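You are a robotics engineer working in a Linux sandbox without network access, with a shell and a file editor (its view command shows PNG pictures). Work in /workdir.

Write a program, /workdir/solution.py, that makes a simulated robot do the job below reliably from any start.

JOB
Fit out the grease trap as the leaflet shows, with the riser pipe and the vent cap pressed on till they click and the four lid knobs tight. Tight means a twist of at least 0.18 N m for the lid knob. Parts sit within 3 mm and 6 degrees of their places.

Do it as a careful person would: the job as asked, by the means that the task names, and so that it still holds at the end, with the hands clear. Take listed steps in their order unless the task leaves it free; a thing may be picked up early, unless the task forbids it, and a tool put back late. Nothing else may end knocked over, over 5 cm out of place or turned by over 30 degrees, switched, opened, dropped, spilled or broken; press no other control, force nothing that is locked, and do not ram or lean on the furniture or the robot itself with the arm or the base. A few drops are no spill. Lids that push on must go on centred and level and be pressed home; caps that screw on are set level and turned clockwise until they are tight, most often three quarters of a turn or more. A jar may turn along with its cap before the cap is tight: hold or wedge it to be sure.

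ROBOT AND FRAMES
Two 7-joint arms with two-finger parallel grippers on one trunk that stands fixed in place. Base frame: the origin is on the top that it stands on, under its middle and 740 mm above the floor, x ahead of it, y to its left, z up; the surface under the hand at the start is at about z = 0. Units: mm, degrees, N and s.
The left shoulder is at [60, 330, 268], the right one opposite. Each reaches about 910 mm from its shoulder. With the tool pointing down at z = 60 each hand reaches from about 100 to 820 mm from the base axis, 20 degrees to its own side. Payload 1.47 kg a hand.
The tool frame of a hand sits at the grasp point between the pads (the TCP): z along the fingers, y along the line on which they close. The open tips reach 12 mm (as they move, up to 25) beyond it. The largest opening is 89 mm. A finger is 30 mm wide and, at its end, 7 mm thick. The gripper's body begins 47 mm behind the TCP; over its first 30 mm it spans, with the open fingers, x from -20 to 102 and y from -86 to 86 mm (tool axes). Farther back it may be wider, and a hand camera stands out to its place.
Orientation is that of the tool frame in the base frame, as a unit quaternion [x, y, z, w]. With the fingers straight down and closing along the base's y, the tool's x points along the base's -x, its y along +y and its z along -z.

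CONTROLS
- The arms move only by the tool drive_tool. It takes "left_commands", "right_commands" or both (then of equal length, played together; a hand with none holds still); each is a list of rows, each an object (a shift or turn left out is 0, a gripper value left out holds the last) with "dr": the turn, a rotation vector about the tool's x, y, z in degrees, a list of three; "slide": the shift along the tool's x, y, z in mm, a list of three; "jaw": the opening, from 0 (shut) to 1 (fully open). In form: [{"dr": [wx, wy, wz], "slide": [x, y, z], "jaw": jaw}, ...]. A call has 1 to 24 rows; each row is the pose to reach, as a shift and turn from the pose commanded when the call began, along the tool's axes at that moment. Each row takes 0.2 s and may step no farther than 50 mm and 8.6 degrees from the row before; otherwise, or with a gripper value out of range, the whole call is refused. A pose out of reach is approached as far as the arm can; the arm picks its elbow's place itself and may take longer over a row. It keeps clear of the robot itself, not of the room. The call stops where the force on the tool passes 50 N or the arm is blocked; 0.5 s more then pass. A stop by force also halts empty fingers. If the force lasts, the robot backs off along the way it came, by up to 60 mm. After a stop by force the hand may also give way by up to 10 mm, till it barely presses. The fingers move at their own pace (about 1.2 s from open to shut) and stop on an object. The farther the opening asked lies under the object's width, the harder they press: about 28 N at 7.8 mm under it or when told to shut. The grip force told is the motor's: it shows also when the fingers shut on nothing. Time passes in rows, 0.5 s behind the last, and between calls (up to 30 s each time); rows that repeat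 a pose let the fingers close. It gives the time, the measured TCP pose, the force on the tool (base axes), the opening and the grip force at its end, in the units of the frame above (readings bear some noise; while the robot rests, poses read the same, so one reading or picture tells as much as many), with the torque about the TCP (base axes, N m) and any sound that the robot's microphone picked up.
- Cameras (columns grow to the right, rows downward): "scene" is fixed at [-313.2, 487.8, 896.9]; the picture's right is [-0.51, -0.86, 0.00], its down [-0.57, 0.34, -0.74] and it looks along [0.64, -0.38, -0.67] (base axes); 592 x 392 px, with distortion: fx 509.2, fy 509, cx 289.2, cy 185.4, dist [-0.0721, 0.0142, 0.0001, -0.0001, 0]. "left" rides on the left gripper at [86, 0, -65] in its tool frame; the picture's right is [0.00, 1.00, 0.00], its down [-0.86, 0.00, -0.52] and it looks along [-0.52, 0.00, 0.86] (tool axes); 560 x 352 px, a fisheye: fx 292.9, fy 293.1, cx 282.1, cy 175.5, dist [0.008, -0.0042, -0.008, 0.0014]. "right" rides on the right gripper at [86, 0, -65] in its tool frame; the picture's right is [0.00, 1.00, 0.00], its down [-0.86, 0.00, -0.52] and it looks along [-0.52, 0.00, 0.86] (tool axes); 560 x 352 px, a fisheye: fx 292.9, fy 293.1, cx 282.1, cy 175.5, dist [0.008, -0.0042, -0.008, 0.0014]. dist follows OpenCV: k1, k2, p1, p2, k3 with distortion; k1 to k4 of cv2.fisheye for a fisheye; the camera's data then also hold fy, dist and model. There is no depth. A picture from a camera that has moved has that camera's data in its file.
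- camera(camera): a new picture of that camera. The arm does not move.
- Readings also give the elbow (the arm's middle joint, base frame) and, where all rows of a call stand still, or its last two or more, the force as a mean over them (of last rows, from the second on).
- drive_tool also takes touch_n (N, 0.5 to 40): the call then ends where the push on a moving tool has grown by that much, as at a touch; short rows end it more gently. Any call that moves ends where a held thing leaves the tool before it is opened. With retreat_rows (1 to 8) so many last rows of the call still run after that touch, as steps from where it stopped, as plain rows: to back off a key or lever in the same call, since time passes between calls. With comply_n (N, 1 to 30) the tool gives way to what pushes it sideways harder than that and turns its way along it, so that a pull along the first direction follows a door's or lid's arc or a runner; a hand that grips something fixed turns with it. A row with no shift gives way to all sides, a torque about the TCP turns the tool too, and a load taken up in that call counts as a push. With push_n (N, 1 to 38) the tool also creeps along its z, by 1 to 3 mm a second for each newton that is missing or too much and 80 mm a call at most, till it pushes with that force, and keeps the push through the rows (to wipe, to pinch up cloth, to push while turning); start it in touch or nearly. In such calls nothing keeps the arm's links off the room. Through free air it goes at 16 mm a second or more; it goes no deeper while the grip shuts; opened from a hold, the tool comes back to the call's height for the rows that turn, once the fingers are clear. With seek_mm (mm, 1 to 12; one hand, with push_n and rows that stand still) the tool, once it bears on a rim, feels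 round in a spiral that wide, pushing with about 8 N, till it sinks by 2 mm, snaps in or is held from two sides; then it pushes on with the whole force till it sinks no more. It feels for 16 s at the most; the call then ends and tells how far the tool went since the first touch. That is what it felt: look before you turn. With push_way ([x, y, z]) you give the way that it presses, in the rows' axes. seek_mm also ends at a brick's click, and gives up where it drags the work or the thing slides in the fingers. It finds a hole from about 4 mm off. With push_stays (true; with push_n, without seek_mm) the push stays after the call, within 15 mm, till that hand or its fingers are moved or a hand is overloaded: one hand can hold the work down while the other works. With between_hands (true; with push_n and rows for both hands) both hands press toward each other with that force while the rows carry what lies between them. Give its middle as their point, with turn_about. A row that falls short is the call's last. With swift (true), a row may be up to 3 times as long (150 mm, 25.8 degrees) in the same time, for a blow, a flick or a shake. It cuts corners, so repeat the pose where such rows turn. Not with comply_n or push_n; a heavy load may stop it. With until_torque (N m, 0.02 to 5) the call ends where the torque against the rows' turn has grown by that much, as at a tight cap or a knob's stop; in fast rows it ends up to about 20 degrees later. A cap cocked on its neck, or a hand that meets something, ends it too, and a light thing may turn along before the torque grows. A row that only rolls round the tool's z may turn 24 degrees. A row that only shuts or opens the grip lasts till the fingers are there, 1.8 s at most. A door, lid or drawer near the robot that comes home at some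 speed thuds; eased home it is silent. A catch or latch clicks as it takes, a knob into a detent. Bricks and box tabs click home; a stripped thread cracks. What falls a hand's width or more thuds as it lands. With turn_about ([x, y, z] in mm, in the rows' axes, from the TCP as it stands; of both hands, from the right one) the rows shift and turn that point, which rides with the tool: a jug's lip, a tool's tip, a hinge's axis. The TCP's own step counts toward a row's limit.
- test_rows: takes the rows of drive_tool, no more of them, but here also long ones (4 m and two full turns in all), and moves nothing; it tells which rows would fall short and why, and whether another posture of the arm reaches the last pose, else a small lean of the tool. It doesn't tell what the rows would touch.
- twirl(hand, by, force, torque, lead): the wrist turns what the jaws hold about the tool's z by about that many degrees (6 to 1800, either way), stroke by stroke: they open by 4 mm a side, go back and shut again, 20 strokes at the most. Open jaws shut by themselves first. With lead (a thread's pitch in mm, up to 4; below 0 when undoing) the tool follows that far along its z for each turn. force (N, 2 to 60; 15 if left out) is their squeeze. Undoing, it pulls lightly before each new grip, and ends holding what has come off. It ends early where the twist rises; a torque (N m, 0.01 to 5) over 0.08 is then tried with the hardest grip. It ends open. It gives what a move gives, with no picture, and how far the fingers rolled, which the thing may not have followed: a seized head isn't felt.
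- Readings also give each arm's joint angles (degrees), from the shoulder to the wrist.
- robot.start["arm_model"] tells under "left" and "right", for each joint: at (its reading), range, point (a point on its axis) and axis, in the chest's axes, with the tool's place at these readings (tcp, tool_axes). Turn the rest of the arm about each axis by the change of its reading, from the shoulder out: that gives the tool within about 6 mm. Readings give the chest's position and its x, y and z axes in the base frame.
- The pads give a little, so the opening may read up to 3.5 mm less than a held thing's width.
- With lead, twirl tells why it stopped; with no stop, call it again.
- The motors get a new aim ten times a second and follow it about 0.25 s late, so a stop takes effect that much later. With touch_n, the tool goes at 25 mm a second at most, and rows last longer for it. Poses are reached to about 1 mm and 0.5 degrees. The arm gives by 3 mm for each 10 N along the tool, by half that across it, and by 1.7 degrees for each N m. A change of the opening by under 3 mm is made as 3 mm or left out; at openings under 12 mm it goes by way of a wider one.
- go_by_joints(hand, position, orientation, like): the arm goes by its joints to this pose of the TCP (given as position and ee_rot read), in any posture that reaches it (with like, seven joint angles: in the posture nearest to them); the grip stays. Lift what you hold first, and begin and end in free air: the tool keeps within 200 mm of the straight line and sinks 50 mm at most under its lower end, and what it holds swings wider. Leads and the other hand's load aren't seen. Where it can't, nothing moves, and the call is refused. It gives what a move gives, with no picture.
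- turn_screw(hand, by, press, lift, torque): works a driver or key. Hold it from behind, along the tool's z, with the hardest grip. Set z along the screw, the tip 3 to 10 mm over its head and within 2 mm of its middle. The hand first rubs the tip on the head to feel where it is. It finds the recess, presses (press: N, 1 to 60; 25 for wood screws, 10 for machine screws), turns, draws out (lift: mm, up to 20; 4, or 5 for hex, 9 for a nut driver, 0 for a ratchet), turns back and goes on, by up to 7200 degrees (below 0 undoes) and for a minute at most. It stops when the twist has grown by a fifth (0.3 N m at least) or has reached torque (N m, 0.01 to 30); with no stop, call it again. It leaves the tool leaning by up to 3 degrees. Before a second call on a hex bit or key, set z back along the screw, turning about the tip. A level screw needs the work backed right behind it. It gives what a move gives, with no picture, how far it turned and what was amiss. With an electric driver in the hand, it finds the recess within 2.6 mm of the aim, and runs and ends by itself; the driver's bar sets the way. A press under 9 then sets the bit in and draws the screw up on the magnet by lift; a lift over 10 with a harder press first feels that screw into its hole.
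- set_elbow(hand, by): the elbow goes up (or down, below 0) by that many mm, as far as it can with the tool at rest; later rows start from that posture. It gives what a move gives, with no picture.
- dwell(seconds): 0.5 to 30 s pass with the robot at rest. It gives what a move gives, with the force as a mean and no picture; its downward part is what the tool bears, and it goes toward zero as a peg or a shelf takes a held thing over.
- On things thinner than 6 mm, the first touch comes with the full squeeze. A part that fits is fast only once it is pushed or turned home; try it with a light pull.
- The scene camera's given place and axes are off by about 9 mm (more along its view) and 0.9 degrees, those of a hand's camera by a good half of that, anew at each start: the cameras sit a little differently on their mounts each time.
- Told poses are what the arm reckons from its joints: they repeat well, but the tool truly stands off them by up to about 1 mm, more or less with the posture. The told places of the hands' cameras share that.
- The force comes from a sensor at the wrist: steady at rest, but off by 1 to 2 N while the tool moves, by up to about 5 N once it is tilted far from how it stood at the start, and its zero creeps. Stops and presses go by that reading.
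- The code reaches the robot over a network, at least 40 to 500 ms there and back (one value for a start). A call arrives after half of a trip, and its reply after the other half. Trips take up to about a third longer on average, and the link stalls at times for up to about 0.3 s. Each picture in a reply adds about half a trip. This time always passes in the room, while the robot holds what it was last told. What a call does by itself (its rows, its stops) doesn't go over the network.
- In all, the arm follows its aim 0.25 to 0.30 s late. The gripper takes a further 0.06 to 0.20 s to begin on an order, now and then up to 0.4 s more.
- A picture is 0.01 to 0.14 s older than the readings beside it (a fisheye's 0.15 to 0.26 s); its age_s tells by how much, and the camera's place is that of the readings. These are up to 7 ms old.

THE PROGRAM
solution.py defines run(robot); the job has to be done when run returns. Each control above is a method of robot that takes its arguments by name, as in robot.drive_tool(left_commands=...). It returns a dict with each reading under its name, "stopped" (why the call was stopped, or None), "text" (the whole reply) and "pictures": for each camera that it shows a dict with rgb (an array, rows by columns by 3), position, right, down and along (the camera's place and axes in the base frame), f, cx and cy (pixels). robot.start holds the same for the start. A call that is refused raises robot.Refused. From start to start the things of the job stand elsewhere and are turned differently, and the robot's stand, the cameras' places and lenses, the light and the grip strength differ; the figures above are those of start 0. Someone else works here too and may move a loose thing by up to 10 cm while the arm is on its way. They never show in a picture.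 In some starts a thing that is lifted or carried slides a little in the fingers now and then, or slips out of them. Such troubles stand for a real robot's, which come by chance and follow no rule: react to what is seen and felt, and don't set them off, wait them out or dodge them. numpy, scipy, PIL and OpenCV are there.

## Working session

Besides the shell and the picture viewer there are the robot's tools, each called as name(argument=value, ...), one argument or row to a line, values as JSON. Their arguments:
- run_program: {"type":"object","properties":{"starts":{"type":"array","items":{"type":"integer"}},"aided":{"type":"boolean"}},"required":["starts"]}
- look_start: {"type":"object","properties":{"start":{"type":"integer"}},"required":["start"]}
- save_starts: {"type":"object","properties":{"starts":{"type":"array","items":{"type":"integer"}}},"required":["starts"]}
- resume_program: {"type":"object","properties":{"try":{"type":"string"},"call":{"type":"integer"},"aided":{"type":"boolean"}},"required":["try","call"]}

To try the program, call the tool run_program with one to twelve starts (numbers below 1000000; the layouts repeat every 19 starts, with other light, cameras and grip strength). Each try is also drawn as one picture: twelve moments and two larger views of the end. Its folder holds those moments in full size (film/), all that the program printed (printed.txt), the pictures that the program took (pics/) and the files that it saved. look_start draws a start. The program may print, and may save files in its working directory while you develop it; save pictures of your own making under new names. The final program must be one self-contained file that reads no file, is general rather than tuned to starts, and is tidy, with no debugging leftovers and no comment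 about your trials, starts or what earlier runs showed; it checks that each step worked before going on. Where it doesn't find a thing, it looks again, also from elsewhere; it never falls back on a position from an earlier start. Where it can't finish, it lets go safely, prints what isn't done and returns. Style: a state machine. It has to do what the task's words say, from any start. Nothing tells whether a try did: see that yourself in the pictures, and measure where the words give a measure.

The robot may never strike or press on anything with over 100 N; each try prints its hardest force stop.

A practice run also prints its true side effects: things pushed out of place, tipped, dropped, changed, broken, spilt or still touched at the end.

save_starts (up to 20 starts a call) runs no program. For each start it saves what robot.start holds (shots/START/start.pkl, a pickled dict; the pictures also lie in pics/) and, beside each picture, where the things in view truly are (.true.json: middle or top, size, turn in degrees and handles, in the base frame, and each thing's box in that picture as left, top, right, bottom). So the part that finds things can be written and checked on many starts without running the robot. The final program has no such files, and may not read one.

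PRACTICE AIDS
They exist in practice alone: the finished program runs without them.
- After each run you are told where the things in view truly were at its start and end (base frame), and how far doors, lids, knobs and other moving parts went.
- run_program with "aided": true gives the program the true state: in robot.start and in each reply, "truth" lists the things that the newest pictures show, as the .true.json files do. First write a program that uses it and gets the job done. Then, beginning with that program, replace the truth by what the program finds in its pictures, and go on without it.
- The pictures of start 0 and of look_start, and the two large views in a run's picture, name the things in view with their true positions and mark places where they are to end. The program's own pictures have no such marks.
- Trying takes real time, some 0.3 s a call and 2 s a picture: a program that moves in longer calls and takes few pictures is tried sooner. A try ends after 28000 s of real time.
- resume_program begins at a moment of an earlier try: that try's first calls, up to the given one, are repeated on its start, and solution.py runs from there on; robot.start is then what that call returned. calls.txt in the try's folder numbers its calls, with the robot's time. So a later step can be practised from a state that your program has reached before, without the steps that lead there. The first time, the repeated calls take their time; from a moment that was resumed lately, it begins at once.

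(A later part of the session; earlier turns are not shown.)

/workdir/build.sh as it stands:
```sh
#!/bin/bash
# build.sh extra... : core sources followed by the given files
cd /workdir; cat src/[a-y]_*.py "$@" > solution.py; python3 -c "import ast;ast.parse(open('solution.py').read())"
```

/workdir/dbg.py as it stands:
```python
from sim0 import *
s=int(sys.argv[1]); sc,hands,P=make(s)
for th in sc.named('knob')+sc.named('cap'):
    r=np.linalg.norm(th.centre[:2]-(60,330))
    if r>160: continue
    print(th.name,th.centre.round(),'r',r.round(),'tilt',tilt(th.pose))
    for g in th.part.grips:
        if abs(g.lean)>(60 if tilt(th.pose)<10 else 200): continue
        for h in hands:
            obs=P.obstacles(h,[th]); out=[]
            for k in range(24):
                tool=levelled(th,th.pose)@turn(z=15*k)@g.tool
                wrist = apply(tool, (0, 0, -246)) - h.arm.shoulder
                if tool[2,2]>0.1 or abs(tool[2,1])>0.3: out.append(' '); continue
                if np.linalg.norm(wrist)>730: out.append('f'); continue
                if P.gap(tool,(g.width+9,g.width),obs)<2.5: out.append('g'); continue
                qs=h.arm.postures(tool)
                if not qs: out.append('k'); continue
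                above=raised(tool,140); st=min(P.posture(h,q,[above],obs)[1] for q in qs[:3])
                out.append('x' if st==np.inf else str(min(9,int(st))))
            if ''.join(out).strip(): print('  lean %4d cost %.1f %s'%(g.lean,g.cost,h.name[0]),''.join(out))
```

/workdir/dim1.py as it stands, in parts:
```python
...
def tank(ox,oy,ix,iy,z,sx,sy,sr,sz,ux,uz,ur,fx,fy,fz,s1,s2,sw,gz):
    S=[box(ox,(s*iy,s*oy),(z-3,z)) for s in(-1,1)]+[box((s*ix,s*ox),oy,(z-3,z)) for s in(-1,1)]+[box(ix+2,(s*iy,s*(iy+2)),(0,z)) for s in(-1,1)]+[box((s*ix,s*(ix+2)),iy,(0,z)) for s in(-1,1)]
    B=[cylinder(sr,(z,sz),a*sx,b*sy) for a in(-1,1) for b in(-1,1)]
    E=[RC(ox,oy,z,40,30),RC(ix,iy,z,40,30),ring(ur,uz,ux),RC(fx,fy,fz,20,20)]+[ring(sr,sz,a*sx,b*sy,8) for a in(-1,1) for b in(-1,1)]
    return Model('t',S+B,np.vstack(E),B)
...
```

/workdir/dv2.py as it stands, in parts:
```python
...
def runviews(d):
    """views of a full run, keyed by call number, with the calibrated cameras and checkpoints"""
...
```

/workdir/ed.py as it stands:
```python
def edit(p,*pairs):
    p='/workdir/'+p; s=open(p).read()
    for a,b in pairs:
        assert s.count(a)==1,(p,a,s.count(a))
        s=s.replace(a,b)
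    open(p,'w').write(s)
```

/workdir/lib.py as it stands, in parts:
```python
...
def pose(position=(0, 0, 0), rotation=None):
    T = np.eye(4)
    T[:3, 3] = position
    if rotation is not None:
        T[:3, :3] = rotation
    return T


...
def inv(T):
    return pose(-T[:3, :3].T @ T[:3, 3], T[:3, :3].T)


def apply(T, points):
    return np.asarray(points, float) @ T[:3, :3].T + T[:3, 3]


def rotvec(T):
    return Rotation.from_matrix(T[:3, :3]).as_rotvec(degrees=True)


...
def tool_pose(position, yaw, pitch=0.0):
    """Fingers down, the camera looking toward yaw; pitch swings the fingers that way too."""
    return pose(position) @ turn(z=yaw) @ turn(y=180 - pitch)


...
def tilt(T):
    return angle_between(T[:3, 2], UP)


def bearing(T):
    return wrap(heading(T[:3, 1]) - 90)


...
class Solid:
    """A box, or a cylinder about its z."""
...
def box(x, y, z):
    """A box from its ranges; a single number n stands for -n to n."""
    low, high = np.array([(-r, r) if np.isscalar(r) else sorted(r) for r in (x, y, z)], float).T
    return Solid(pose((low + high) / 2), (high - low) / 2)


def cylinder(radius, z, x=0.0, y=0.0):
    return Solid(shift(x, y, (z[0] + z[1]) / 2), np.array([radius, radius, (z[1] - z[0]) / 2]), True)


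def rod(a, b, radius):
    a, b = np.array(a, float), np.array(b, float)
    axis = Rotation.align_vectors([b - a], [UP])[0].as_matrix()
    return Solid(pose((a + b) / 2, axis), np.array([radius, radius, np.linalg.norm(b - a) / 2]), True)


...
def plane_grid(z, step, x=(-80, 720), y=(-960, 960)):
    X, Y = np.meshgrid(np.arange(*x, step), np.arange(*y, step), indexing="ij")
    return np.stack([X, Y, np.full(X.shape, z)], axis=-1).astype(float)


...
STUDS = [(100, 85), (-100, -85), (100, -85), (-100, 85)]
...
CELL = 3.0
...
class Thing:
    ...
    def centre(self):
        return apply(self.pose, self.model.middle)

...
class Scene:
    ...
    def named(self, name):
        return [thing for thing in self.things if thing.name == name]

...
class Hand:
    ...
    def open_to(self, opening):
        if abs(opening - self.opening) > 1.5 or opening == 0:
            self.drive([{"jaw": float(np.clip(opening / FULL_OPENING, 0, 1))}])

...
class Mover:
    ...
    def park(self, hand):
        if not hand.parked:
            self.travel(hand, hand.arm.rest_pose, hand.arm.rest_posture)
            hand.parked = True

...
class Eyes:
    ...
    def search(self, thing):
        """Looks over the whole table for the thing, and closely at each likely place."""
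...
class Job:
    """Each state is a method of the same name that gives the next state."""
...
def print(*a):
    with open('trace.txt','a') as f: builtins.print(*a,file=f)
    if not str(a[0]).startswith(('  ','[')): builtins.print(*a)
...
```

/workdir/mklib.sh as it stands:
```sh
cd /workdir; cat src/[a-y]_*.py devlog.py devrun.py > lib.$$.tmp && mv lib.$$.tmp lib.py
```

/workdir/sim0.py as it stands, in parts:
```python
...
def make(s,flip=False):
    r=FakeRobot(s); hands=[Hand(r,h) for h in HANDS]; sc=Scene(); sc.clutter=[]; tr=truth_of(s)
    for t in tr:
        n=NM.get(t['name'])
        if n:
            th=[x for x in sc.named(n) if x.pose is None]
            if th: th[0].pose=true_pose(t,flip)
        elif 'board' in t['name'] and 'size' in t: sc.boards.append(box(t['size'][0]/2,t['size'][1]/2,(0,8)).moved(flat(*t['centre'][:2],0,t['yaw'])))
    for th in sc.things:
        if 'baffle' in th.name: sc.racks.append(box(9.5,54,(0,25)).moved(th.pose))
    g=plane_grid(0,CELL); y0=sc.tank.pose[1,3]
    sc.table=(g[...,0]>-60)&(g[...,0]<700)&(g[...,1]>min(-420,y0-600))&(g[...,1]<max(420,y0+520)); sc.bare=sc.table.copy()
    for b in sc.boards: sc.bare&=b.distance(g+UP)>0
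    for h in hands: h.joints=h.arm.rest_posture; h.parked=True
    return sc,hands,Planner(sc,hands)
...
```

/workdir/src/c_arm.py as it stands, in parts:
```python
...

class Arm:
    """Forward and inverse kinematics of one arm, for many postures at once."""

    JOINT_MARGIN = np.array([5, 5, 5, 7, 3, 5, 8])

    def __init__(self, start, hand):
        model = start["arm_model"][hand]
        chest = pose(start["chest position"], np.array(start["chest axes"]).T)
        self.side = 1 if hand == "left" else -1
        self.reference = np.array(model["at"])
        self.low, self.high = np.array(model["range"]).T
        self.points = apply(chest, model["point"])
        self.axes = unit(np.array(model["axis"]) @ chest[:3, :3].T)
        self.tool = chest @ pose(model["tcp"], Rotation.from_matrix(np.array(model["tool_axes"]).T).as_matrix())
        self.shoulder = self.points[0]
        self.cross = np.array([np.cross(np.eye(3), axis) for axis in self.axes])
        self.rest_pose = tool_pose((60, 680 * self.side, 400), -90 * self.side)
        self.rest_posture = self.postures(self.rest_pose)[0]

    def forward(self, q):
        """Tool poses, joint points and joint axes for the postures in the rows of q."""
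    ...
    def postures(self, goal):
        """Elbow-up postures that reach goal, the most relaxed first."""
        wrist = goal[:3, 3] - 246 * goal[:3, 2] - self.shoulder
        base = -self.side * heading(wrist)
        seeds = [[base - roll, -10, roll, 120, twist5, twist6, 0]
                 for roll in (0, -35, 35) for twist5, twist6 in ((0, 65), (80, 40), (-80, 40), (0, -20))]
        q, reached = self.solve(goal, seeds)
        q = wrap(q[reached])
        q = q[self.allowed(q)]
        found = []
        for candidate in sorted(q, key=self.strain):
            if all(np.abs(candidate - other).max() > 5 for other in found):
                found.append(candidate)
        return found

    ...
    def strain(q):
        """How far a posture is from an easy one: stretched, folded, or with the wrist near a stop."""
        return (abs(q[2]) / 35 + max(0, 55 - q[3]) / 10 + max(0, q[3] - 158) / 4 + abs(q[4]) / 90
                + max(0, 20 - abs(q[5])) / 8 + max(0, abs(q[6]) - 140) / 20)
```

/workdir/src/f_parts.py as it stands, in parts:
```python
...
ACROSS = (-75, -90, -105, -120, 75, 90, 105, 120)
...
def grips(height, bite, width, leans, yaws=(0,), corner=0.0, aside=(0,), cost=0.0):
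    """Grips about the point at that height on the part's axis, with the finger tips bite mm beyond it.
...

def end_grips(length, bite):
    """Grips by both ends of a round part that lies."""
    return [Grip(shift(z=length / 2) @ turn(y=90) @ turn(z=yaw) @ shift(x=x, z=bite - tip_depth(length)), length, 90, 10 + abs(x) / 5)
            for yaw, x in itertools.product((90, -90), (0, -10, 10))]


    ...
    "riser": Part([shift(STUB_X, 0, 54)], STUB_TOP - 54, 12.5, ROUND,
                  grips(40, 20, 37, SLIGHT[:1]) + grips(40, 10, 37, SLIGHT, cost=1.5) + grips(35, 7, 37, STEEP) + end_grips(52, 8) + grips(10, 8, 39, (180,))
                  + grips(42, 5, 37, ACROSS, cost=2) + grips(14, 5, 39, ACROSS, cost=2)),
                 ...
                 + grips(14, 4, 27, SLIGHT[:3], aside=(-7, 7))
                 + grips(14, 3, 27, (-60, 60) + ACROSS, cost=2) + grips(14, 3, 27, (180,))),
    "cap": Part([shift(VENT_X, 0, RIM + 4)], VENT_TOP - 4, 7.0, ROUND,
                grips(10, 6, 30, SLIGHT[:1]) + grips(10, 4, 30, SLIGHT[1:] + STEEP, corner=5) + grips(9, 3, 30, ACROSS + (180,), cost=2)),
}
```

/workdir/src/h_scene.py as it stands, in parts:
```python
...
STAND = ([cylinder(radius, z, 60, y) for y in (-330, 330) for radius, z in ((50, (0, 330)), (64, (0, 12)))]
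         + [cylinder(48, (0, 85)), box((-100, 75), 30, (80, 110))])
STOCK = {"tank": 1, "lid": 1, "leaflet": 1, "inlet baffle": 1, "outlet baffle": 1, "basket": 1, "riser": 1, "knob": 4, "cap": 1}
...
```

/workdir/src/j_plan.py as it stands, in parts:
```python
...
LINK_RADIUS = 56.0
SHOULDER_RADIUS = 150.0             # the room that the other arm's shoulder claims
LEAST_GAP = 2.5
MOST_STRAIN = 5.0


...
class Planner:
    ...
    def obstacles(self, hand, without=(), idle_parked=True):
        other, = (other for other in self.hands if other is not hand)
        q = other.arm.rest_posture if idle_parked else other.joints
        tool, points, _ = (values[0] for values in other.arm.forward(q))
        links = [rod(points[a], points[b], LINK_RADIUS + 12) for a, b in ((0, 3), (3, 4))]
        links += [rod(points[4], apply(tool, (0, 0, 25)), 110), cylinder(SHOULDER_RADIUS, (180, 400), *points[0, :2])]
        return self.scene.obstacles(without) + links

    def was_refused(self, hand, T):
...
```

View /workdir/v.png

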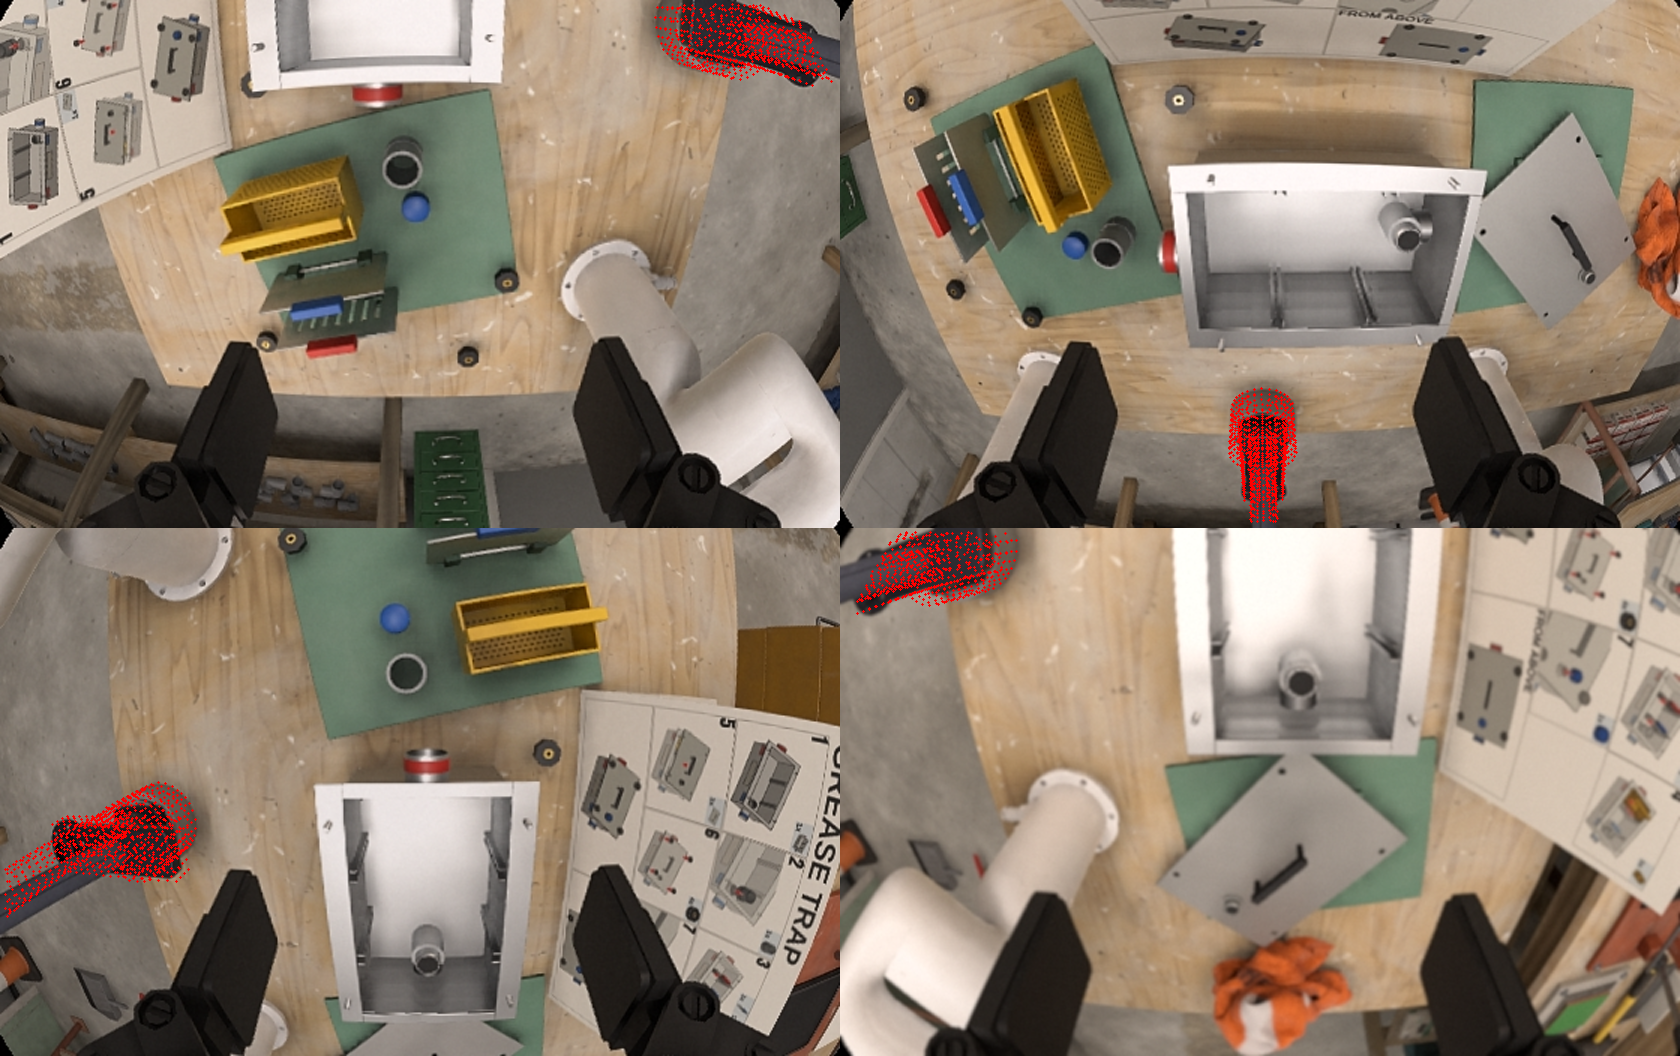

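```bash
cd /workdir && python3 - <<'E'
from ed import edit
edit('src/h_scene.py',("[cylinder(48, (0, 85)), box((-100, 75), 30, (80, 110))])","[cylinder(48, (0, 85)), box((-100, 75), 30, (80, 110)), cylinder(22, (0, 900), -42)])"))
edit('src/c_arm.py',("""        self.rest_pose = tool_pose((60, 680 * self.side, 400), -90 * self.side)
        self.rest_posture = self.postures(self.rest_pose)[0]
""","""        self.rest_posture = np.array(REST[hand], float)
        self.rest_pose = self.forward(self.rest_posture)[0][0]
"""),("""class Arm:
""","""# Out to the side, with the shoulder's housing turned away from the work.
REST = {"left": (-146, 14, 55, 75, 12, 95, 0), "right": (-85, 14, 0, 75, 0, 91, 0)}


class Arm:
"""),("for roll in (0, -35, 35) for","for roll in (0, -30, 30, -60, 60) for"))
edit('src/j_plan.py',("SHOULDER_RADIUS = 150.0             # the room that the other arm's shoulder claims\n","KEEP_OFF = 15.0                     # the margin that the robot keeps to its own body\n"),
("""        links = [rod(points[a], points[b], LINK_RADIUS + 12) for a, b in ((0, 3), (3, 4))]
        links += [rod(points[4], apply(tool, (0, 0, 25)), 110), cylinder(SHOULDER_RADIUS, (180, 400), *points[0, :2])]
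        return self.scene.obstacles(without) + links
""","""        links = [rod(points[a], points[b], LINK_RADIUS + KEEP_OFF) for a, b in ((0, 3), (3, 4))]
        links += [rod(points[4], apply(tool, (0, 0, 25)), 110), cylinder(64 + KEEP_OFF, (170, 420), *points[0, :2])]
        links += [Solid(solid.frame, solid.half + KEEP_OFF, solid.round) for solid in STAND if solid.half[2] > 10]
        return self.scene.obstacles(without) + links
"""))
edit('src/f_parts.py',('''def end_grips(length, bite):
    """Grips by both ends of a round part that lies."""''','''def end_grips(length, bite, aside):
    """Grips by both ends of a round part that lies."""'''),("itertools.product((90, -90), (0, -10, 10))]","itertools.product((90, -90), (0, -aside, aside))]"),
("end_grips(52, 8)","end_grips(52, 8, 10)"),
("+ grips(14, 3, 27, (180,))),","+ grips(14, 3, 27, (180,)) + end_grips(20, 5, 8)),"),
("grips(9, 3, 30, ACROSS + (180,), cost=2)),","grips(9, 3, 30, ACROSS + (180,), cost=2)\n                + end_grips(18.5, 5, 8)),"))
E
(OMP_NUM_THREADS=1 python3 sim0.py 0 2 4 6 8 10 12 14 16 18 > s1.txt 2>&1 &) ; OMP_NUM_THREADS=1 timeout 570 python3 sim0.py 1 3 5 7 9 11 13 15 17 > s2.txt 2>&1; cat s1.txt s2.txt
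```

```text
START 0 0 []
START 0 1 []
START 2 0 []
   riser vant l 2 0.3s l lean90 cost 18.6(3.5,4.6) op71 ->spot [ 102. -144.] t89 9.9s
   riser vant l 2 0.4s r lean45 cost 14.1(6.9,2.2) op56 ->spot [580.  96.] t0 11.9s
      route None [-85.  14.   0.  75.   0.  91.   0.] [135. -39.   0. 157. -30.  96. 141.]
      route None [135. -39.   0. 157. -30.  96. 141.] [ 55.  48.   0.  55. -44.  88. -74.]
   riser vant r 2 0.3s l lean0 cost 4.7(1.8,2.4) op56 1.2s
   knob vant l 2 0.3s NO PLAN !!!!! 6.3s
START 2 1 []
   riser vant l 2 0.3s l lean90 cost 15.5(3.5,1.5) op71 ->spot [554.  96.] t89 18.4s
   riser vant l 2 0.3s l lean-75 cost 15.2(1.6,4.1) op56 ->spot [580. 240.] t0 12.8s
   riser vant l 2 0.2s l lean0 cost 4.2(1.8,2.4) op56 0.5s
START 4 0 []
   riser vant l 2 0.3s r lean90 cost 15.7(3.7,2.6) op56 ->spot [554. 108.] t89 12.3s
   riser vant r 2 0.2s l lean-60 cost 15.1(7.0,1.6) op56 ->spot [580. 108.] t0 9.9s
   riser vant l 2 0.2s l lean0 cost 4.1(1.7,2.4) op56 1.1s
   knob vant l 2 0.2s r lean30 cost 12.3(4.7,4.6) op46 5.8s
      route None [-85.  14.   0.  75.   0.  91.   0.] [  59.    0.   30.  130.  -15.   20. -157.]
NO SCREW knob
START 4 1 []
   riser vant l 2 0.3s r lean-90 cost 16.8(3.6,1.7) op58 ->spot [554. 108.] t89 8.8s
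   riser vant r 2 0.2s l lean-60 cost 15.1(7.0,1.6) op56 ->spot [580. 108.] t0 9.5s
   riser vant l 2 0.2s l lean0 cost 4.1(1.7,2.4) op56 1.0s
START 6 0 []
   riser vant l 2 0.2s l lean45 cost 12.5(4.6,2.9) op56 ->spot [172. 564.] t0 14.6s
   outlet baffle vant l 2 0.2s l lean0 cost 12.5(1.1,9.8) op31 0.2s
START 6 1 []
   riser vant l 2 0.3s l lean105 cost 24.4(6.3,5.0) op58 ->spot [146. 564.] t89 6.8s
   riser vant l 2 0.3s l lean15 cost 9.2(4.1,2.1) op56 1.1s
START 8 0 []
   riser vant l 2 0.2s l lean90 cost 17.2(4.6,1.2) op58 ->spot [  78. -156.] t89 27.6s
   riser vant r 2 0.3s r lean45 cost 12.5(5.2,2.3) op56 ->spot [  52. -576.] t0 7.5s
      route None [-85.  14.   0.  75.   0.  91.   0.] [140. -36.   0. 155. -27.  97. 146.]
      route None [140. -36.   0. 155. -27.  97. 146.] [-128.  -27.    0.  147.   34.   91.   42.]
   riser vant r 2 0.1s r lean-15 cost 7.3(2.8,1.5) op56 1.9s
START 8 1 []
START 10 0 []
   riser vant l 2 0.2s r lean75 cost 15.5(4.1,1.4) op58 ->spot [ 14. 156.] t89 19.9s
   riser vant r 2 0.3s r lean-15 cost 5.8(1.4,1.4) op56 2.0s
   knob vant l 2 0.2s NO PLAN !!!!! 1.8s
START 10 1 []
START 12 0 []
   riser vant r 2 0.4s r lean-75 cost 19.5(5.0,4.5) op56 ->spot [ 28. 156.] t0 9.3s
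   outlet baffle vant l 2 0.2s l lean0 cost 11.4(1.5,8.4) op31 0.7s
START 12 1 []
   riser vant r 2 0.4s r lean90 cost 12.4(1.8,1.1) op56 ->spot [ 74. 156.] t89 16.7s
   riser vant r 2 0.4s r lean-15 cost 5.8(1.4,1.4) op56 2.0s
START 14 0 []
   riser vant l 2 0.2s r lean90 cost 14.1(3.5,1.1) op56 ->spot [ 86. 144.] t89 16.7s
   riser vant r 2 0.4s r lean-75 cost 17.9(3.9,4.5) op56 ->spot [ 40. 156.] t0 14.4s
   riser vant r 2 0.4s r lean-15 cost 6.0(1.4,1.6) op56 2.1s
   outlet baffle vant l 2 0.2s l lean0 cost 11.0(1.6,7.9) op31 0.5s
   knob vant l 2 0.2s l lean30 cost 13.1(5.0,4.6) op46 5.9s
START 14 1 []
   riser vant l 2 0.2s l lean-60 cost 13.4(5.4,1.5) op56 ->spot [604. 408.] t0 11.0s
START 16 0 []
START 1 0 []
   outlet baffle vant l 2 0.2s l lean0 cost 11.4(1.6,8.4) op31 0.2s
START 1 1 []
   riser vant l 2 0.1s l lean45 cost 11.2(4.0,2.2) op56 ->spot [580. 672.] t0 7.7s
START 3 0 []
START 3 1 []
   riser vant l 2 0.3s l lean90 cost 14.0(2.1,1.4) op71 ->spot [578. 252.] t89 23.5s
   riser vant l 2 0.2s l lean-60 cost 12.9(5.5,1.4) op56 ->spot [604. 252.] t0 5.3s
   riser vant l 2 0.2s l lean0 cost 3.9(1.7,2.1) op56 0.2s
START 5 0 []
   riser vant r 2 0.4s r lean-75 cost 17.1(5.7,1.4) op58 ->spot [  2. 156.] t89 18.2s
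   riser vant r 2 0.2s l lean0 cost 4.9(2.0,2.4) op56 0.5s
NO SCREW knob
START 5 1 []
   riser vant r 2 0.3s r lean75 cost 11.4(2.0,1.4) op56 ->spot [  2. 156.] t89 25.5s
   riser vant r 2 0.2s l lean0 cost 4.9(2.0,2.4) op56 0.4s
START 7 0 []
   outlet baffle vant l 2 0.3s l lean0 cost 11.5(1.2,8.8) op31 0.5s
START 7 1 []
   riser vant l 2 0.2s l lean-105 cost 17.1(1.9,2.1) op58 ->spot [578. 204.] t89 10.2s
   riser vant l 2 0.2s l lean-60 cost 14.5(7.0,1.5) op56 ->spot [604. 276.] t0 12.4s
   riser vant l 2 0.1s l lean0 cost 5.9(1.8,4.1) op56 0.8s
START 9 0 []
   riser vant l 2 0.2s l lean-75 cost 21.9(7.1,4.8) op56 ->spot [  52. -156.] t0 13.3s
      route None [-28. -42.   0. 153.  16.  84.  92.] [138.  43. -30.  83. -39. 105. 128.]
START 9 1 []
   riser vant r 2 0.4s r lean0 cost 5.0(2.1,2.9) op56 0.9s
START 11 0 []
   riser vant l 2 0.3s l lean105 cost 17.2(2.7,1.5) op58 ->spot [  78. -156.] t89 21.2s
   riser vant r 2 0.3s r lean45 cost 12.7(5.2,2.5) op56 ->spot [ 124. -156.] t0 8.0s
      route None [-85.  14.   0.  75.   0.  91.   0.] [140. -36.   0. 155. -27.  97. 146.]
      route None [140. -36.   0. 155. -27.  97. 146.] [ 65. -14.   0. 134.   3. 105.   4.]
   riser vant r 2 0.4s l lean0 cost 5.6(1.0,4.1) op56 1.8s
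   outlet baffle vant l 2 0.3s l lean0 cost 11.2(0.9,8.8) op31 0.5s
START 11 1 []
   riser vant l 2 0.3s l lean-60 cost 11.7(2.3,2.9) op56 ->spot [  52. -156.] t0 13.5s
      route None [84. 15.  0. 99.  1. 96.  3.] [157.  46. -60.  91. -16.  90. 115.]
START 13 0 []
   outlet baffle vant l 2 0.2s l lean0 cost 12.7(1.5,9.6) op31 0.3s
   knob vant l 2 0.2s NO PLAN !!!!! 5.8s
   cap vant l 2 0.1s l lean-15 cost 11.0(4.6,4.4) op49 3.3s
START 13 1 []
   riser vant l 2 0.1s l lean75 cost 11.5(1.5,2.0) op56 ->spot [578. 552.] t89 15.6s
   riser vant l 2 0.1s l lean-75 cost 15.7(2.0,4.2) op56 ->spot [604. 408.] t0 7.9s
   riser vant l 2 0.1s l lean15 cost 7.0(1.4,2.6) op56 0.8s
START 15 0 []
   riser vant l 2 0.2s l lean90 cost 17.7(4.0,1.2) op71 ->spot [578. 252.] t89 25.5s
   riser vant l 2 0.2s l lean-60 cost 13.1(5.6,1.4) op56 ->spot [604. 252.] t0 4.8s
   riser vant l 2 0.2s l lean0 cost 3.9(1.7,2.1) op56 0.2s
```

```bash
cd /workdir && tail -3 s1.txt; python3 - <<'E'
from sim0 import *
import dv2
for s in range(19):
    sc,hands,P=make(s)
    st=[apply(sc.tank.pose,(x,y,0))[:2] for x,y in STUDS]
    r=[(round(min(np.linalg.norm(p-(60,y)) for p in st))) for y in (330,-330)]
    print(s,'tank',sc.tank.pose[:2,3],round(bearing(sc.tank.pose)),'nearest stud to columns',r,'riser',[(t.centre.round(),round(tilt(t.pose))) for t in sc.named('riser') if t.pose is not None],'lying',[(t.name,t.centre[:2].round()) for t in sc.named('knob')+sc.named('cap') if t.pose is not None and tilt(t.pose)>5])
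for d in ('runs/014_start19','runs/014_start28'):
    V,cps,R,first=dv2.runviews(d); t=cps[max(cps)]['scene']['table']; g=plane_grid(0,CELL)[t]; print(g.min(0),g.max(0))
E
python3 dbg.py 13 | grep -v " [lr] [gf ]*$"; python3 dbg.py 10 | grep -v " [lr] [gf ]*$";  python3 dbg.py 2 | grep -v " [lr] [gf ]*$"
```

```text
START 16 0 []
   riser vant r 2 0.3s r lean-90 cost 13.9(2.4,2.1) op56 ->spot [206. 324.] t89 19.7s
   riser vant l 2 0.2s l lean0 cost 4.0(1.6,2.4) op56 0.5s
0 tank [335. -60.] -90 nearest stud to columns [347, 255] riser [(array([317., 165.,  34.]), 0)] lying []
1 tank [335. 240.] -90 nearest stud to columns [190, 507] riser [(array([256., 762.,  19.]), 90)] lying []
2 tank [ 285. -210.] -90 nearest stud to columns [462, 141] riser [(array([137., -68.,  19.]), 90)] lying []
3 tank [ 335. -160.] -90 nearest stud to columns [434, 202] riser [(array([478., 150.,  27.]), 90)] lying []
4 tank [ 285. -210.] -90 nearest stud to columns [462, 141] riser [(array([418., -74.,  19.]), 90)] lying []
5 tank [ 285. -210.] -90 nearest stud to columns [462, 141] riser [(array([114., 180.,  23.]), 90)] lying []
6 tank [335. 340.] -90 nearest stud to columns [210, 601] riser [(array([167., 481.,  19.]), 90)] lying []
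7 tank [ 335. -210.] -90 nearest stud to columns [479, 191] riser [(array([523.,  45.,  26.]), 90)] lying []
8 tank [ 335. -160.] -90 nearest stud to columns [434, 202] riser [(array([327.,  38.,  27.]), 90)] lying []
9 tank [ 335. -160.] -90 nearest stud to columns [434, 202] riser [(array([278., 347.,  19.]), 90)] lying []
10 tank [335. -60.] -90 nearest stud to columns [347, 255] riser [(array([278., 149.,  27.]), 90)] lying [('knob', array([159., 355.]))]
11 tank [ 335. -210.] -90 nearest stud to columns [479, 191] riser [(array([ 96., -65.,  19.]), 90)] lying []
12 tank [310. -92.] 179 nearest stud to columns [368, 215] riser [(array([271., 298.,  27.]), 90)] lying []
13 tank [295. 131.] 175 nearest stud to columns [178, 406] riser [(array([340., 655.,  19.]), 90)] lying []
14 tank [335. -10.] -90 nearest stud to columns [306, 291] riser [(array([305., 207.,  27.]), 90)] lying []
15 tank [ 335. -160.] -90 nearest stud to columns [434, 202] riser [(array([316.,  23.,  27.]), 90)] lying []
16 tank [ 285. -210.] -90 nearest stud to columns [462, 141] riser [(array([217., 277.,  19.]), 90)] lying []
17 tank [287. -54.] -8 nearest stud to columns [318, 236] riser [(array([501., 451.,  19.]), 90)] lying []
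18 tank [ 335. -160.] -90 nearest stud to columns [434, 202] riser [(array([249.,  52.,  27.]), 90)] lying []
[ -65. -804.    0.] [718. 540.   0.]
[ -68. -903.    0.] [718. 444.   0.]
knob [ 73. 246.  10.] r 85.0 tilt 0.0
  lean   30 cost 3.0 l gggggkgggggggggggggggggg
knob [159. 355.  13.] r 102.0 tilt 89.99999999999999
  lean   90 cost 11.6 l ggggggg           ggggkg
  lean   90 cost 11.6 l ggggggg           ggx5kg
knob [166. 270.  10.] r 122.0 tilt 0.0
  lean  -15 cost 1.5 l ggggggggggggkggggggkkggg
  lean   15 cost 1.5 l kkkkkkkkkggggggggggggggg
  lean   15 cost 1.5 r g000000ggggggggggggggggg
  lean  -30 cost 3.0 l gggggggggggkkxx555xkkggg
  lean  -30 cost 3.0 r fggggggggggg2gggggg0ggff
  lean   30 cost 3.0 l xxxgxxxxkggggggggggggggk
  lean   30 cost 3.0 r 210g0000ggfffggggggggggg
  lean  -45 cost 4.5 l ggggggggggg5kkkgkkkk55gg
  lean  -45 cost 4.5 r fffgggggggg211xgx00kffff
  lean  -60 cost 6.0 l ggggggggggggxxggggxxxxgg
  lean  -60 cost 6.0 r ffffggggggggx3gggg3fffff
  lean    0 cost 1.8 l ggggggggggggkggggggkgggg
  lean    0 cost 1.8 l kkggggkkgggggggggggggggg
  lean  -15 cost 3.2 l gggggggggggkkggggggkkggg
  lean  -15 cost 3.2 r gggggggggggg0ggggggggggg
  lean  -15 cost 3.2 l ggggggggggggkggggggkgggg
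  lean   15 cost 3.2 l kkkkkkkkgggggggggggggggg
  lean   15 cost 3.2 l kkkgkkkkkggggggggggggggk
  lean   15 cost 3.2 r 000g0000gggggggggggggggg
knob [ 45. 228.  10.] r 103.0 tilt 0.0
  lean   15 cost 1.5 l gggggggggggkgggggggggggg
  lean  -30 cost 3.0 l gggggggggggggggggggkgggg
  lean   30 cost 3.0 l gggggggkkxxxxxkggggggggg
  lean   30 cost 3.0 r gggggggggxxxxggggggggggg
  lean  -45 cost 4.5 l kkk5gggggggggggggg65kggg
  lean  -60 cost 6.0 l ggxxxgggggggggggggxxgggg
  lean   15 cost 3.2 l ggggggggkkkkkkkggggggggg
```

```bash
cd /workdir && cat > t_probe.py <<'E'


import re
def trace(*a, **k): pass
def run(robot):
    np.set_printoptions(suppress=True,precision=1,linewidth=170)
    job=Job(robot); L,R=job.hands
    job.mover.park(L); job.mover.park(R); print(L.joints,R.joints)
    def go(h,T,q=None):
        job.mover.go(h,T,h.arm.postures(T)[0] if q is None else q)
    def test(h,Ts):
        Ds=[inv(h.aim)@T for T in Ts]
        return robot.test_rows(**{h.name+'_commands':[{'slide':list(D[:3,3]),'dr':list(rotvec(D))} for D in Ds]})['text']
    def probe(h,a,b,pitch):
        # a: heading of knob from column, b: heading from which the hand leans in
        u=lambda a:np.array([np.cos(np.radians(a)),np.sin(np.radians(a)),0])
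        def T(r,z): return tool_pose(np.array([60,330,z])+r*u(a),b+180*(pitch>0),pitch)
        try: go(h,T(150,230))
        except (Setback,IndexError) as e: print(h.name,a,b,pitch,'no way',e); return
        h.open_to(40); out=[]
        for z in (30,200):
            t=test(h,[T(150,z),T(40,z)])
            m=re.search(r'row (\d): ([^;]*); short by ([\d.]+)',t)
            out.append('ok' if not m else '%s:%d(%s)'%(m[1],float(m[3])+(40 if m[1]=='2' else 150),m[2][-25:]))
        print(h.name,a,b,pitch,h.joints.round(),out)
    for b,p in ((-70,30),(-70,40),(-50,30),(-70,-52),(-50,-52),(-30,-52)): probe(R,-80,b,p)
    for a,b,p in ((-80,-70,30),(-80,-50,40),(-80,-30,-52),(-80,-10,-52),(15,15,30),(15,15,40),(15,-40,-52),(15,70,-52)): probe(L,a,b,p)
E
./build.sh t_probe.py
```

```text
(no output)
```

run_program(
  starts=[4],
)

```text
start 4: the program ran to its end; ended at 91 s after 60 calls; force stops 0; side effects: none; picture: runs/018_start4/film.png
truly, at the start (base frame, mm): grease trap tank middle [285.0, -210.0, 67.0], turned -90.0 degrees; inlet baffle middle [347.0, 195.0, 59.0], turned -78.0 degrees; outlet baffle middle [357.0, 146.0, 57.0], turned -78.0 degrees; strainer basket middle [380.0, 59.0, 59.0], turned -78.0 degrees; trap lid middle [275.0, -533.0, 38.0], turned -132.0 degrees; riser pipe middle [418.0, -74.0, 19.0], turned -4.0 degrees; lid knob middle [210.0, -37.0, 18.0], turned -16.0 degrees; lid knob middle [75.0, 228.0, 10.0], turned 94.0 degrees; lid knob middle [233.0, 279.0, 10.0], turned -134.0 degrees; lid knob middle [36.0, -116.0, 10.0], turned -44.0 degrees; vent cap middle [242.0, 93.0, 18.0], turned -84.0 degrees; leaflet middle [560.0, -213.0, 133.0], turned -90.0 degrees; trap parts board middle [305.0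, 100.0, 17.0], turned -78.0 degrees; trap lid board middle [304.0, -512.0, 9.0], turned -82.0 degrees
truly, at the end (base frame, mm): grease trap tank middle [285.0, -210.0, 67.0], turned -90.0 degrees; inlet baffle middle [347.0, 195.0, 59.0], turned -78.0 degrees; outlet baffle middle [357.0, 146.0, 57.0], turned -78.0 degrees; strainer basket middle [380.0, 59.0, 59.0], turned -78.0 degrees; trap lid middle [275.0, -533.0, 38.0], turned -132.0 degrees; riser pipe middle [418.0, -74.0, 19.0], turned -4.0 degrees; lid knob middle [210.0, -37.0, 18.0], turned -16.0 degrees; lid knob middle [75.0, 228.0, 10.0], turned 94.0 degrees; lid knob middle [233.0, 279.0, 10.0], turned -134.0 degrees; lid knob middle [36.0, -116.0, 10.0], turned -44.0 degrees; vent cap middle [242.0, 93.0, 18.0], turned -84.0 degrees; trap parts board middle [305.0, 100.0, 17.0], turned -78.0 degrees; orange work t-shirt middle [262.0, -818.0, 44.0], its own corners (two of the hem, then the upper outer ends) [[270.0, -912.0, 3.0], [244.0, -808.0, 2.0], [391.0, -899.0, 12.0], [202.0, -887.0, 1.0]], the middle of its top edge [294.0, -708.0, 5.0], 12% lying open
truly, parts that move: tile snapper lever turns from 0 (shut) to 55 (open) degrees: -0 at the start, -0 to -0 on the way, -0 at the end
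[-142.1   12.5   49.4   75.3   14.1   95.2   -1.2] [-83.4  14.   -2.3  75.1   0.9  91.   -0.6]
right -80 -70 30 [ 82.  -7.   3. 134.  28.  28. 132.] ["2:91(uld meet the robot's body)", '2:95( would meet the other arm)']
right -80 -70 40 [ 86.  -8.   0. 139.  52.  19. 111.] ["2:92(uld meet the robot's body)", '2:98( would meet the other arm)']
right -80 -50 30 [ 82.  -3.  -2. 128.  35.  41. 106.] ["2:98(uld meet the robot's body)", '2:103( would meet the other arm)']
right -80 -70 -52 [ 59.   6.   5. 134. -89. -35.  56.] ["2:97(uld meet the robot's body)", '2:98( would meet the other arm)']
right -80 -50 -52 [  76.   -5.   -0.  135.   74.   42. -110.] ["2:103(uld meet the robot's body)", '2:106( would meet the other arm)']
right -80 -30 -52 [  72.    4.   -3.  123.   62.   62. -117.] ["2:103(uld meet the robot's body)", '2:106( would meet the other arm)']
left -80 -70 30 [ 73. -38.   2. 149.   3.  99.   4.] ["2:90(uld meet the robot's body)", "2:97(uld meet the robot's body)"]
left -80 -50 40 [ 64. -30.  -0. 146.   9. 103.  13.] ["2:98(uld meet the robot's body)", "2:106(uld meet the robot's body)"]
left -80 -30 -52 [  51.  -23.   -0.  146.   17.  107. -162.] ["2:103(uld meet the robot's body)", "2:106(uld meet the robot's body)"]
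left -80 -10 -52 [  38.  -30.    0.  152.   23.  106. -155.] ["2:113(uld meet the robot's body)", "2:101(uld meet the robot's body)"]
left 15 15 30 [-15. -38.  -0. 149.  -0.  99.  -0.] ["2:98(uld meet the robot's body)", "2:92(uld meet the robot's body)"]
left 15 15 40 [-15. -28.  -0. 144.   0. 104.  -0.] ["2:100(uld meet the robot's body)", "2:95(uld meet the robot's body)"]
left 15 -40 -52 [ 16. -25.   1. 147. -18. 106. 160.] ["2:118(uld meet the robot's body)", "2:107(uld meet the robot's body)"]
left 15 70 -52 [ -44.  -25.   -3.  147.   18.  106. -159.] ["2:118(uld meet the robot's body)", "2:104(uld meet the robot's body)"]
```

```bash
cd /workdir && cat runs/018_start4/printed.txt
```

```text
[-142.1   12.5   49.4   75.3   14.1   95.2   -1.2] [-83.4  14.   -2.3  75.1   0.9  91.   -0.6]
right -80 -70 30 [ 82.  -7.   3. 134.  28.  28. 132.] ["2:91(uld meet the robot's body)", '2:95( would meet the other arm)']
right -80 -70 40 [ 86.  -8.   0. 139.  52.  19. 111.] ["2:92(uld meet the robot's body)", '2:98( would meet the other arm)']
right -80 -50 30 [ 82.  -3.  -2. 128.  35.  41. 106.] ["2:98(uld meet the robot's body)", '2:103( would meet the other arm)']
right -80 -70 -52 [ 59.   6.   5. 134. -89. -35.  56.] ["2:97(uld meet the robot's body)", '2:98( would meet the other arm)']
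right -80 -50 -52 [  76.   -5.   -0.  135.   74.   42. -110.] ["2:103(uld meet the robot's body)", '2:106( would meet the other arm)']
right -80 -30 -52 [  72.    4.   -3.  123.   62.   62. -117.] ["2:103(uld meet the robot's body)", '2:106( would meet the other arm)']
left -80 -70 30 [ 73. -38.   2. 149.   3.  99.   4.] ["2:90(uld meet the robot's body)", "2:97(uld meet the robot's body)"]
left -80 -50 40 [ 64. -30.  -0. 146.   9. 103.  13.] ["2:98(uld meet the robot's body)", "2:106(uld meet the robot's body)"]
left -80 -30 -52 [  51.  -23.   -0.  146.   17.  107. -162.] ["2:103(uld meet the robot's body)", "2:106(uld meet the robot's body)"]
left -80 -10 -52 [  38.  -30.    0.  152.   23.  106. -155.] ["2:113(uld meet the robot's body)", "2:101(uld meet the robot's body)"]
left 15 15 30 [-15. -38.  -0. 149.  -0.  99.  -0.] ["2:98(uld meet the robot's body)", "2:92(uld meet the robot's body)"]
left 15 15 40 [-15. -28.  -0. 144.   0. 104.  -0.] ["2:100(uld meet the robot's body)", "2:95(uld meet the robot's body)"]
left 15 -40 -52 [ 16. -25.   1. 147. -18. 106. 160.] ["2:118(uld meet the robot's body)", "2:107(uld meet the robot's body)"]
left 15 70 -52 [ -44.  -25.   -3.  147.   18.  106. -159.] ["2:118(uld meet the robot's body)", "2:104(uld meet the robot's body)"]
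```

```bash
cd /workdir && python3 - <<'E'
from ed import edit
edit('src/h_scene.py',("cylinder(22, (0, 900), -42)])","cylinder(17, (0, 900), -42)])"))
edit('src/j_plan.py',("KEEP_OFF = 15.0                     # the margin that the robot keeps to its own body\n",""),
("MOST_STRAIN = 5.0\n","""MOST_STRAIN = 6.5
# The room that the robot keeps free around its own stand.
KEPT_FREE = [cylinder(66, (0, 230), 60, y) for y in (-330, 330)] + [cylinder(63, (0, 100)), box((-115, 90), 45, (65, 125))]
"""),
("""        links = [rod(points[a], points[b], LINK_RADIUS + KEEP_OFF) for a, b in ((0, 3), (3, 4))]
        links += [rod(points[4], apply(tool, (0, 0, 25)), 110), cylinder(64 + KEEP_OFF, (170, 420), *points[0, :2])]
        links += [Solid(solid.frame, solid.half + KEEP_OFF, solid.round) for solid in STAND if solid.half[2] > 10]
        return self.scene.obstacles(without) + links
""","""        links = [rod(points[a], points[b], LINK_RADIUS + 12) for a, b in ((0, 3), (3, 4))]
        links += [rod(points[4], apply(tool, (0, 0, 25)), 110), cylinder(LINK_RADIUS + 12, (170, 420), *points[0, :2])]
        return self.scene.obstacles(without) + KEPT_FREE + links
"""))
edit('src/f_parts.py',("+ grips(14, 3, 27, (-60, 60) + ACROSS, cost=2)","+ grips(14, 3, 27, (30, 38, -52, -60, 60) + ACROSS, cost=2)"))
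edit('src/c_arm.py',('''        """How far a posture is from an easy one: stretched, folded, or with the wrist near a stop."""
        return (abs(q[2]) / 35 + max(0, 55 - q[3]) / 10 + max(0, q[3] - 158) / 4 + abs(q[4]) / 90
''','''        """How far a posture is from an easy one: turned back, stretched, folded, or with the wrist near a stop."""
        return (max(0, q[0] - 85) / 4 + abs(q[2]) / 35 + max(0, 55 - q[3]) / 10 + max(0, q[3] - 158) / 4 + abs(q[4]) / 90
'''))
edit('src/c_arm.py',('REST = {"left": (-146, 14, 55, 75, 12, 95, 0), "right": (-85, 14, 0, 75, 0, 91, 0)}','REST = {"left": (-150, 15, 60, 75, 10, 95, 0), "right": (-85, 14, 0, 75, 0, 91, 0)}'))
E
for s in 13 10 2; do python3 dbg.py $s | grep -v " [lr] [gf ]*$" | grep "knob\|[0-9].* [lr] .*[0-9]"; done
```

```text
knob [ 73. 246.  10.] r 85.0 tilt 0.0
  lean   38 cost 5.8 l ggggg3gggggggggggggggggg
knob [159. 355.  13.] r 102.0 tilt 89.99999999999999
  lean   90 cost 11.6 l ggggggg           ggx5gg
  lean   90 cost 11.6 r gffffff           gg00gg
knob [166. 270.  10.] r 122.0 tilt 0.0
  lean  -15 cost 1.5 r gggggggggggg0gggggg0gggg
  lean   15 cost 1.5 r 00000000gggggggggggggggg
  lean  -30 cost 3.0 l gggggggggggkk555555kkggg
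  lean  -30 cost 3.0 r fgggggggggg221gg0g00xgff
  lean   30 cost 3.0 l x33g333xkggggggggggggggk
  lean   30 cost 3.0 r 210g0000xgfffgggggggggg2
  lean  -45 cost 4.5 l ggggggggggg5kkkgkkkk55gg
  lean  -45 cost 4.5 r fffgggggggg511xgx00kffff
  lean  -60 cost 6.0 r ffffggggggggx3gggg3fffff
  lean  -15 cost 3.2 r ggggggggggg00gggggg00ggg
  lean  -15 cost 3.2 r gggggggggggg0gggggg0gggg
  lean   15 cost 3.2 r 00000000gggggggggggggggg
  lean   15 cost 3.2 r 000g00000gggggggggggggg2
  lean   30 cost 5.0 l x33g3335kggggggggggggggk
  lean   30 cost 5.0 r 210g0000xgfffgggggggggg2
  lean   38 cost 5.8 l ggggg1123xgggggggggggggg
  lean   38 cost 5.8 r ggggg00xfffffffggggggggg
knob [ 45. 228.  10.] r 103.0 tilt 0.0
  lean   30 cost 3.0 l gggggggkkx549xkggggggggg
  lean   30 cost 3.0 r gggggggxx212x31ggggggggg
  lean  -45 cost 4.5 l kkk9gggggggggggggg65kkgg
  lean  -45 cost 4.5 r xx10ggggggffffgggggxxxgg
  lean  -60 cost 6.0 r gg11ggggfffffffgggxxgggg
  lean   15 cost 3.2 r gggggggg2112311ggggggggg
  lean   30 cost 5.0 l gggggggkx5444xkkgggggggg
  lean   30 cost 5.0 r gggggggxx212x31ggggggggg
  lean   38 cost 5.8 l ggggggg5433322gggggggggg
  lean   38 cost 5.8 r gggggggxxx2xx3gggggggggg
```

```bash
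cd /workdir && sed -i 's/cylinder(66, (0, 230), 60, y)/cylinder(64, (0, 230), 60, y)/' src/j_plan.py && sed -i 's/(g\[...,0\]<700)/(g[...,0]<718)/' sim0.py && cat > simall.sh <<'E'
cd /workdir; sh mklib.sh
OMP_NUM_THREADS=1 python3 sim0.py 0 2 4 6 8 10 12 14 16 > s1.txt 2>&1 &
OMP_NUM_THREADS=1 python3 sim0.py 1 3 5 7 9 11 13 15 17 18 > s2.txt 2>&1; wait; cat s1.txt s2.txt | grep -v "riser.* lean-\?[0-9]* cost [3-7]\.\|outlet baffle" | sed 's/vant [lr] 2 0\..s//'
E
bash simall.sh
```

```text
Still running in the background as job /tmp/bash_jobs.1000/a6e56520e3cb (pid 4605).
```

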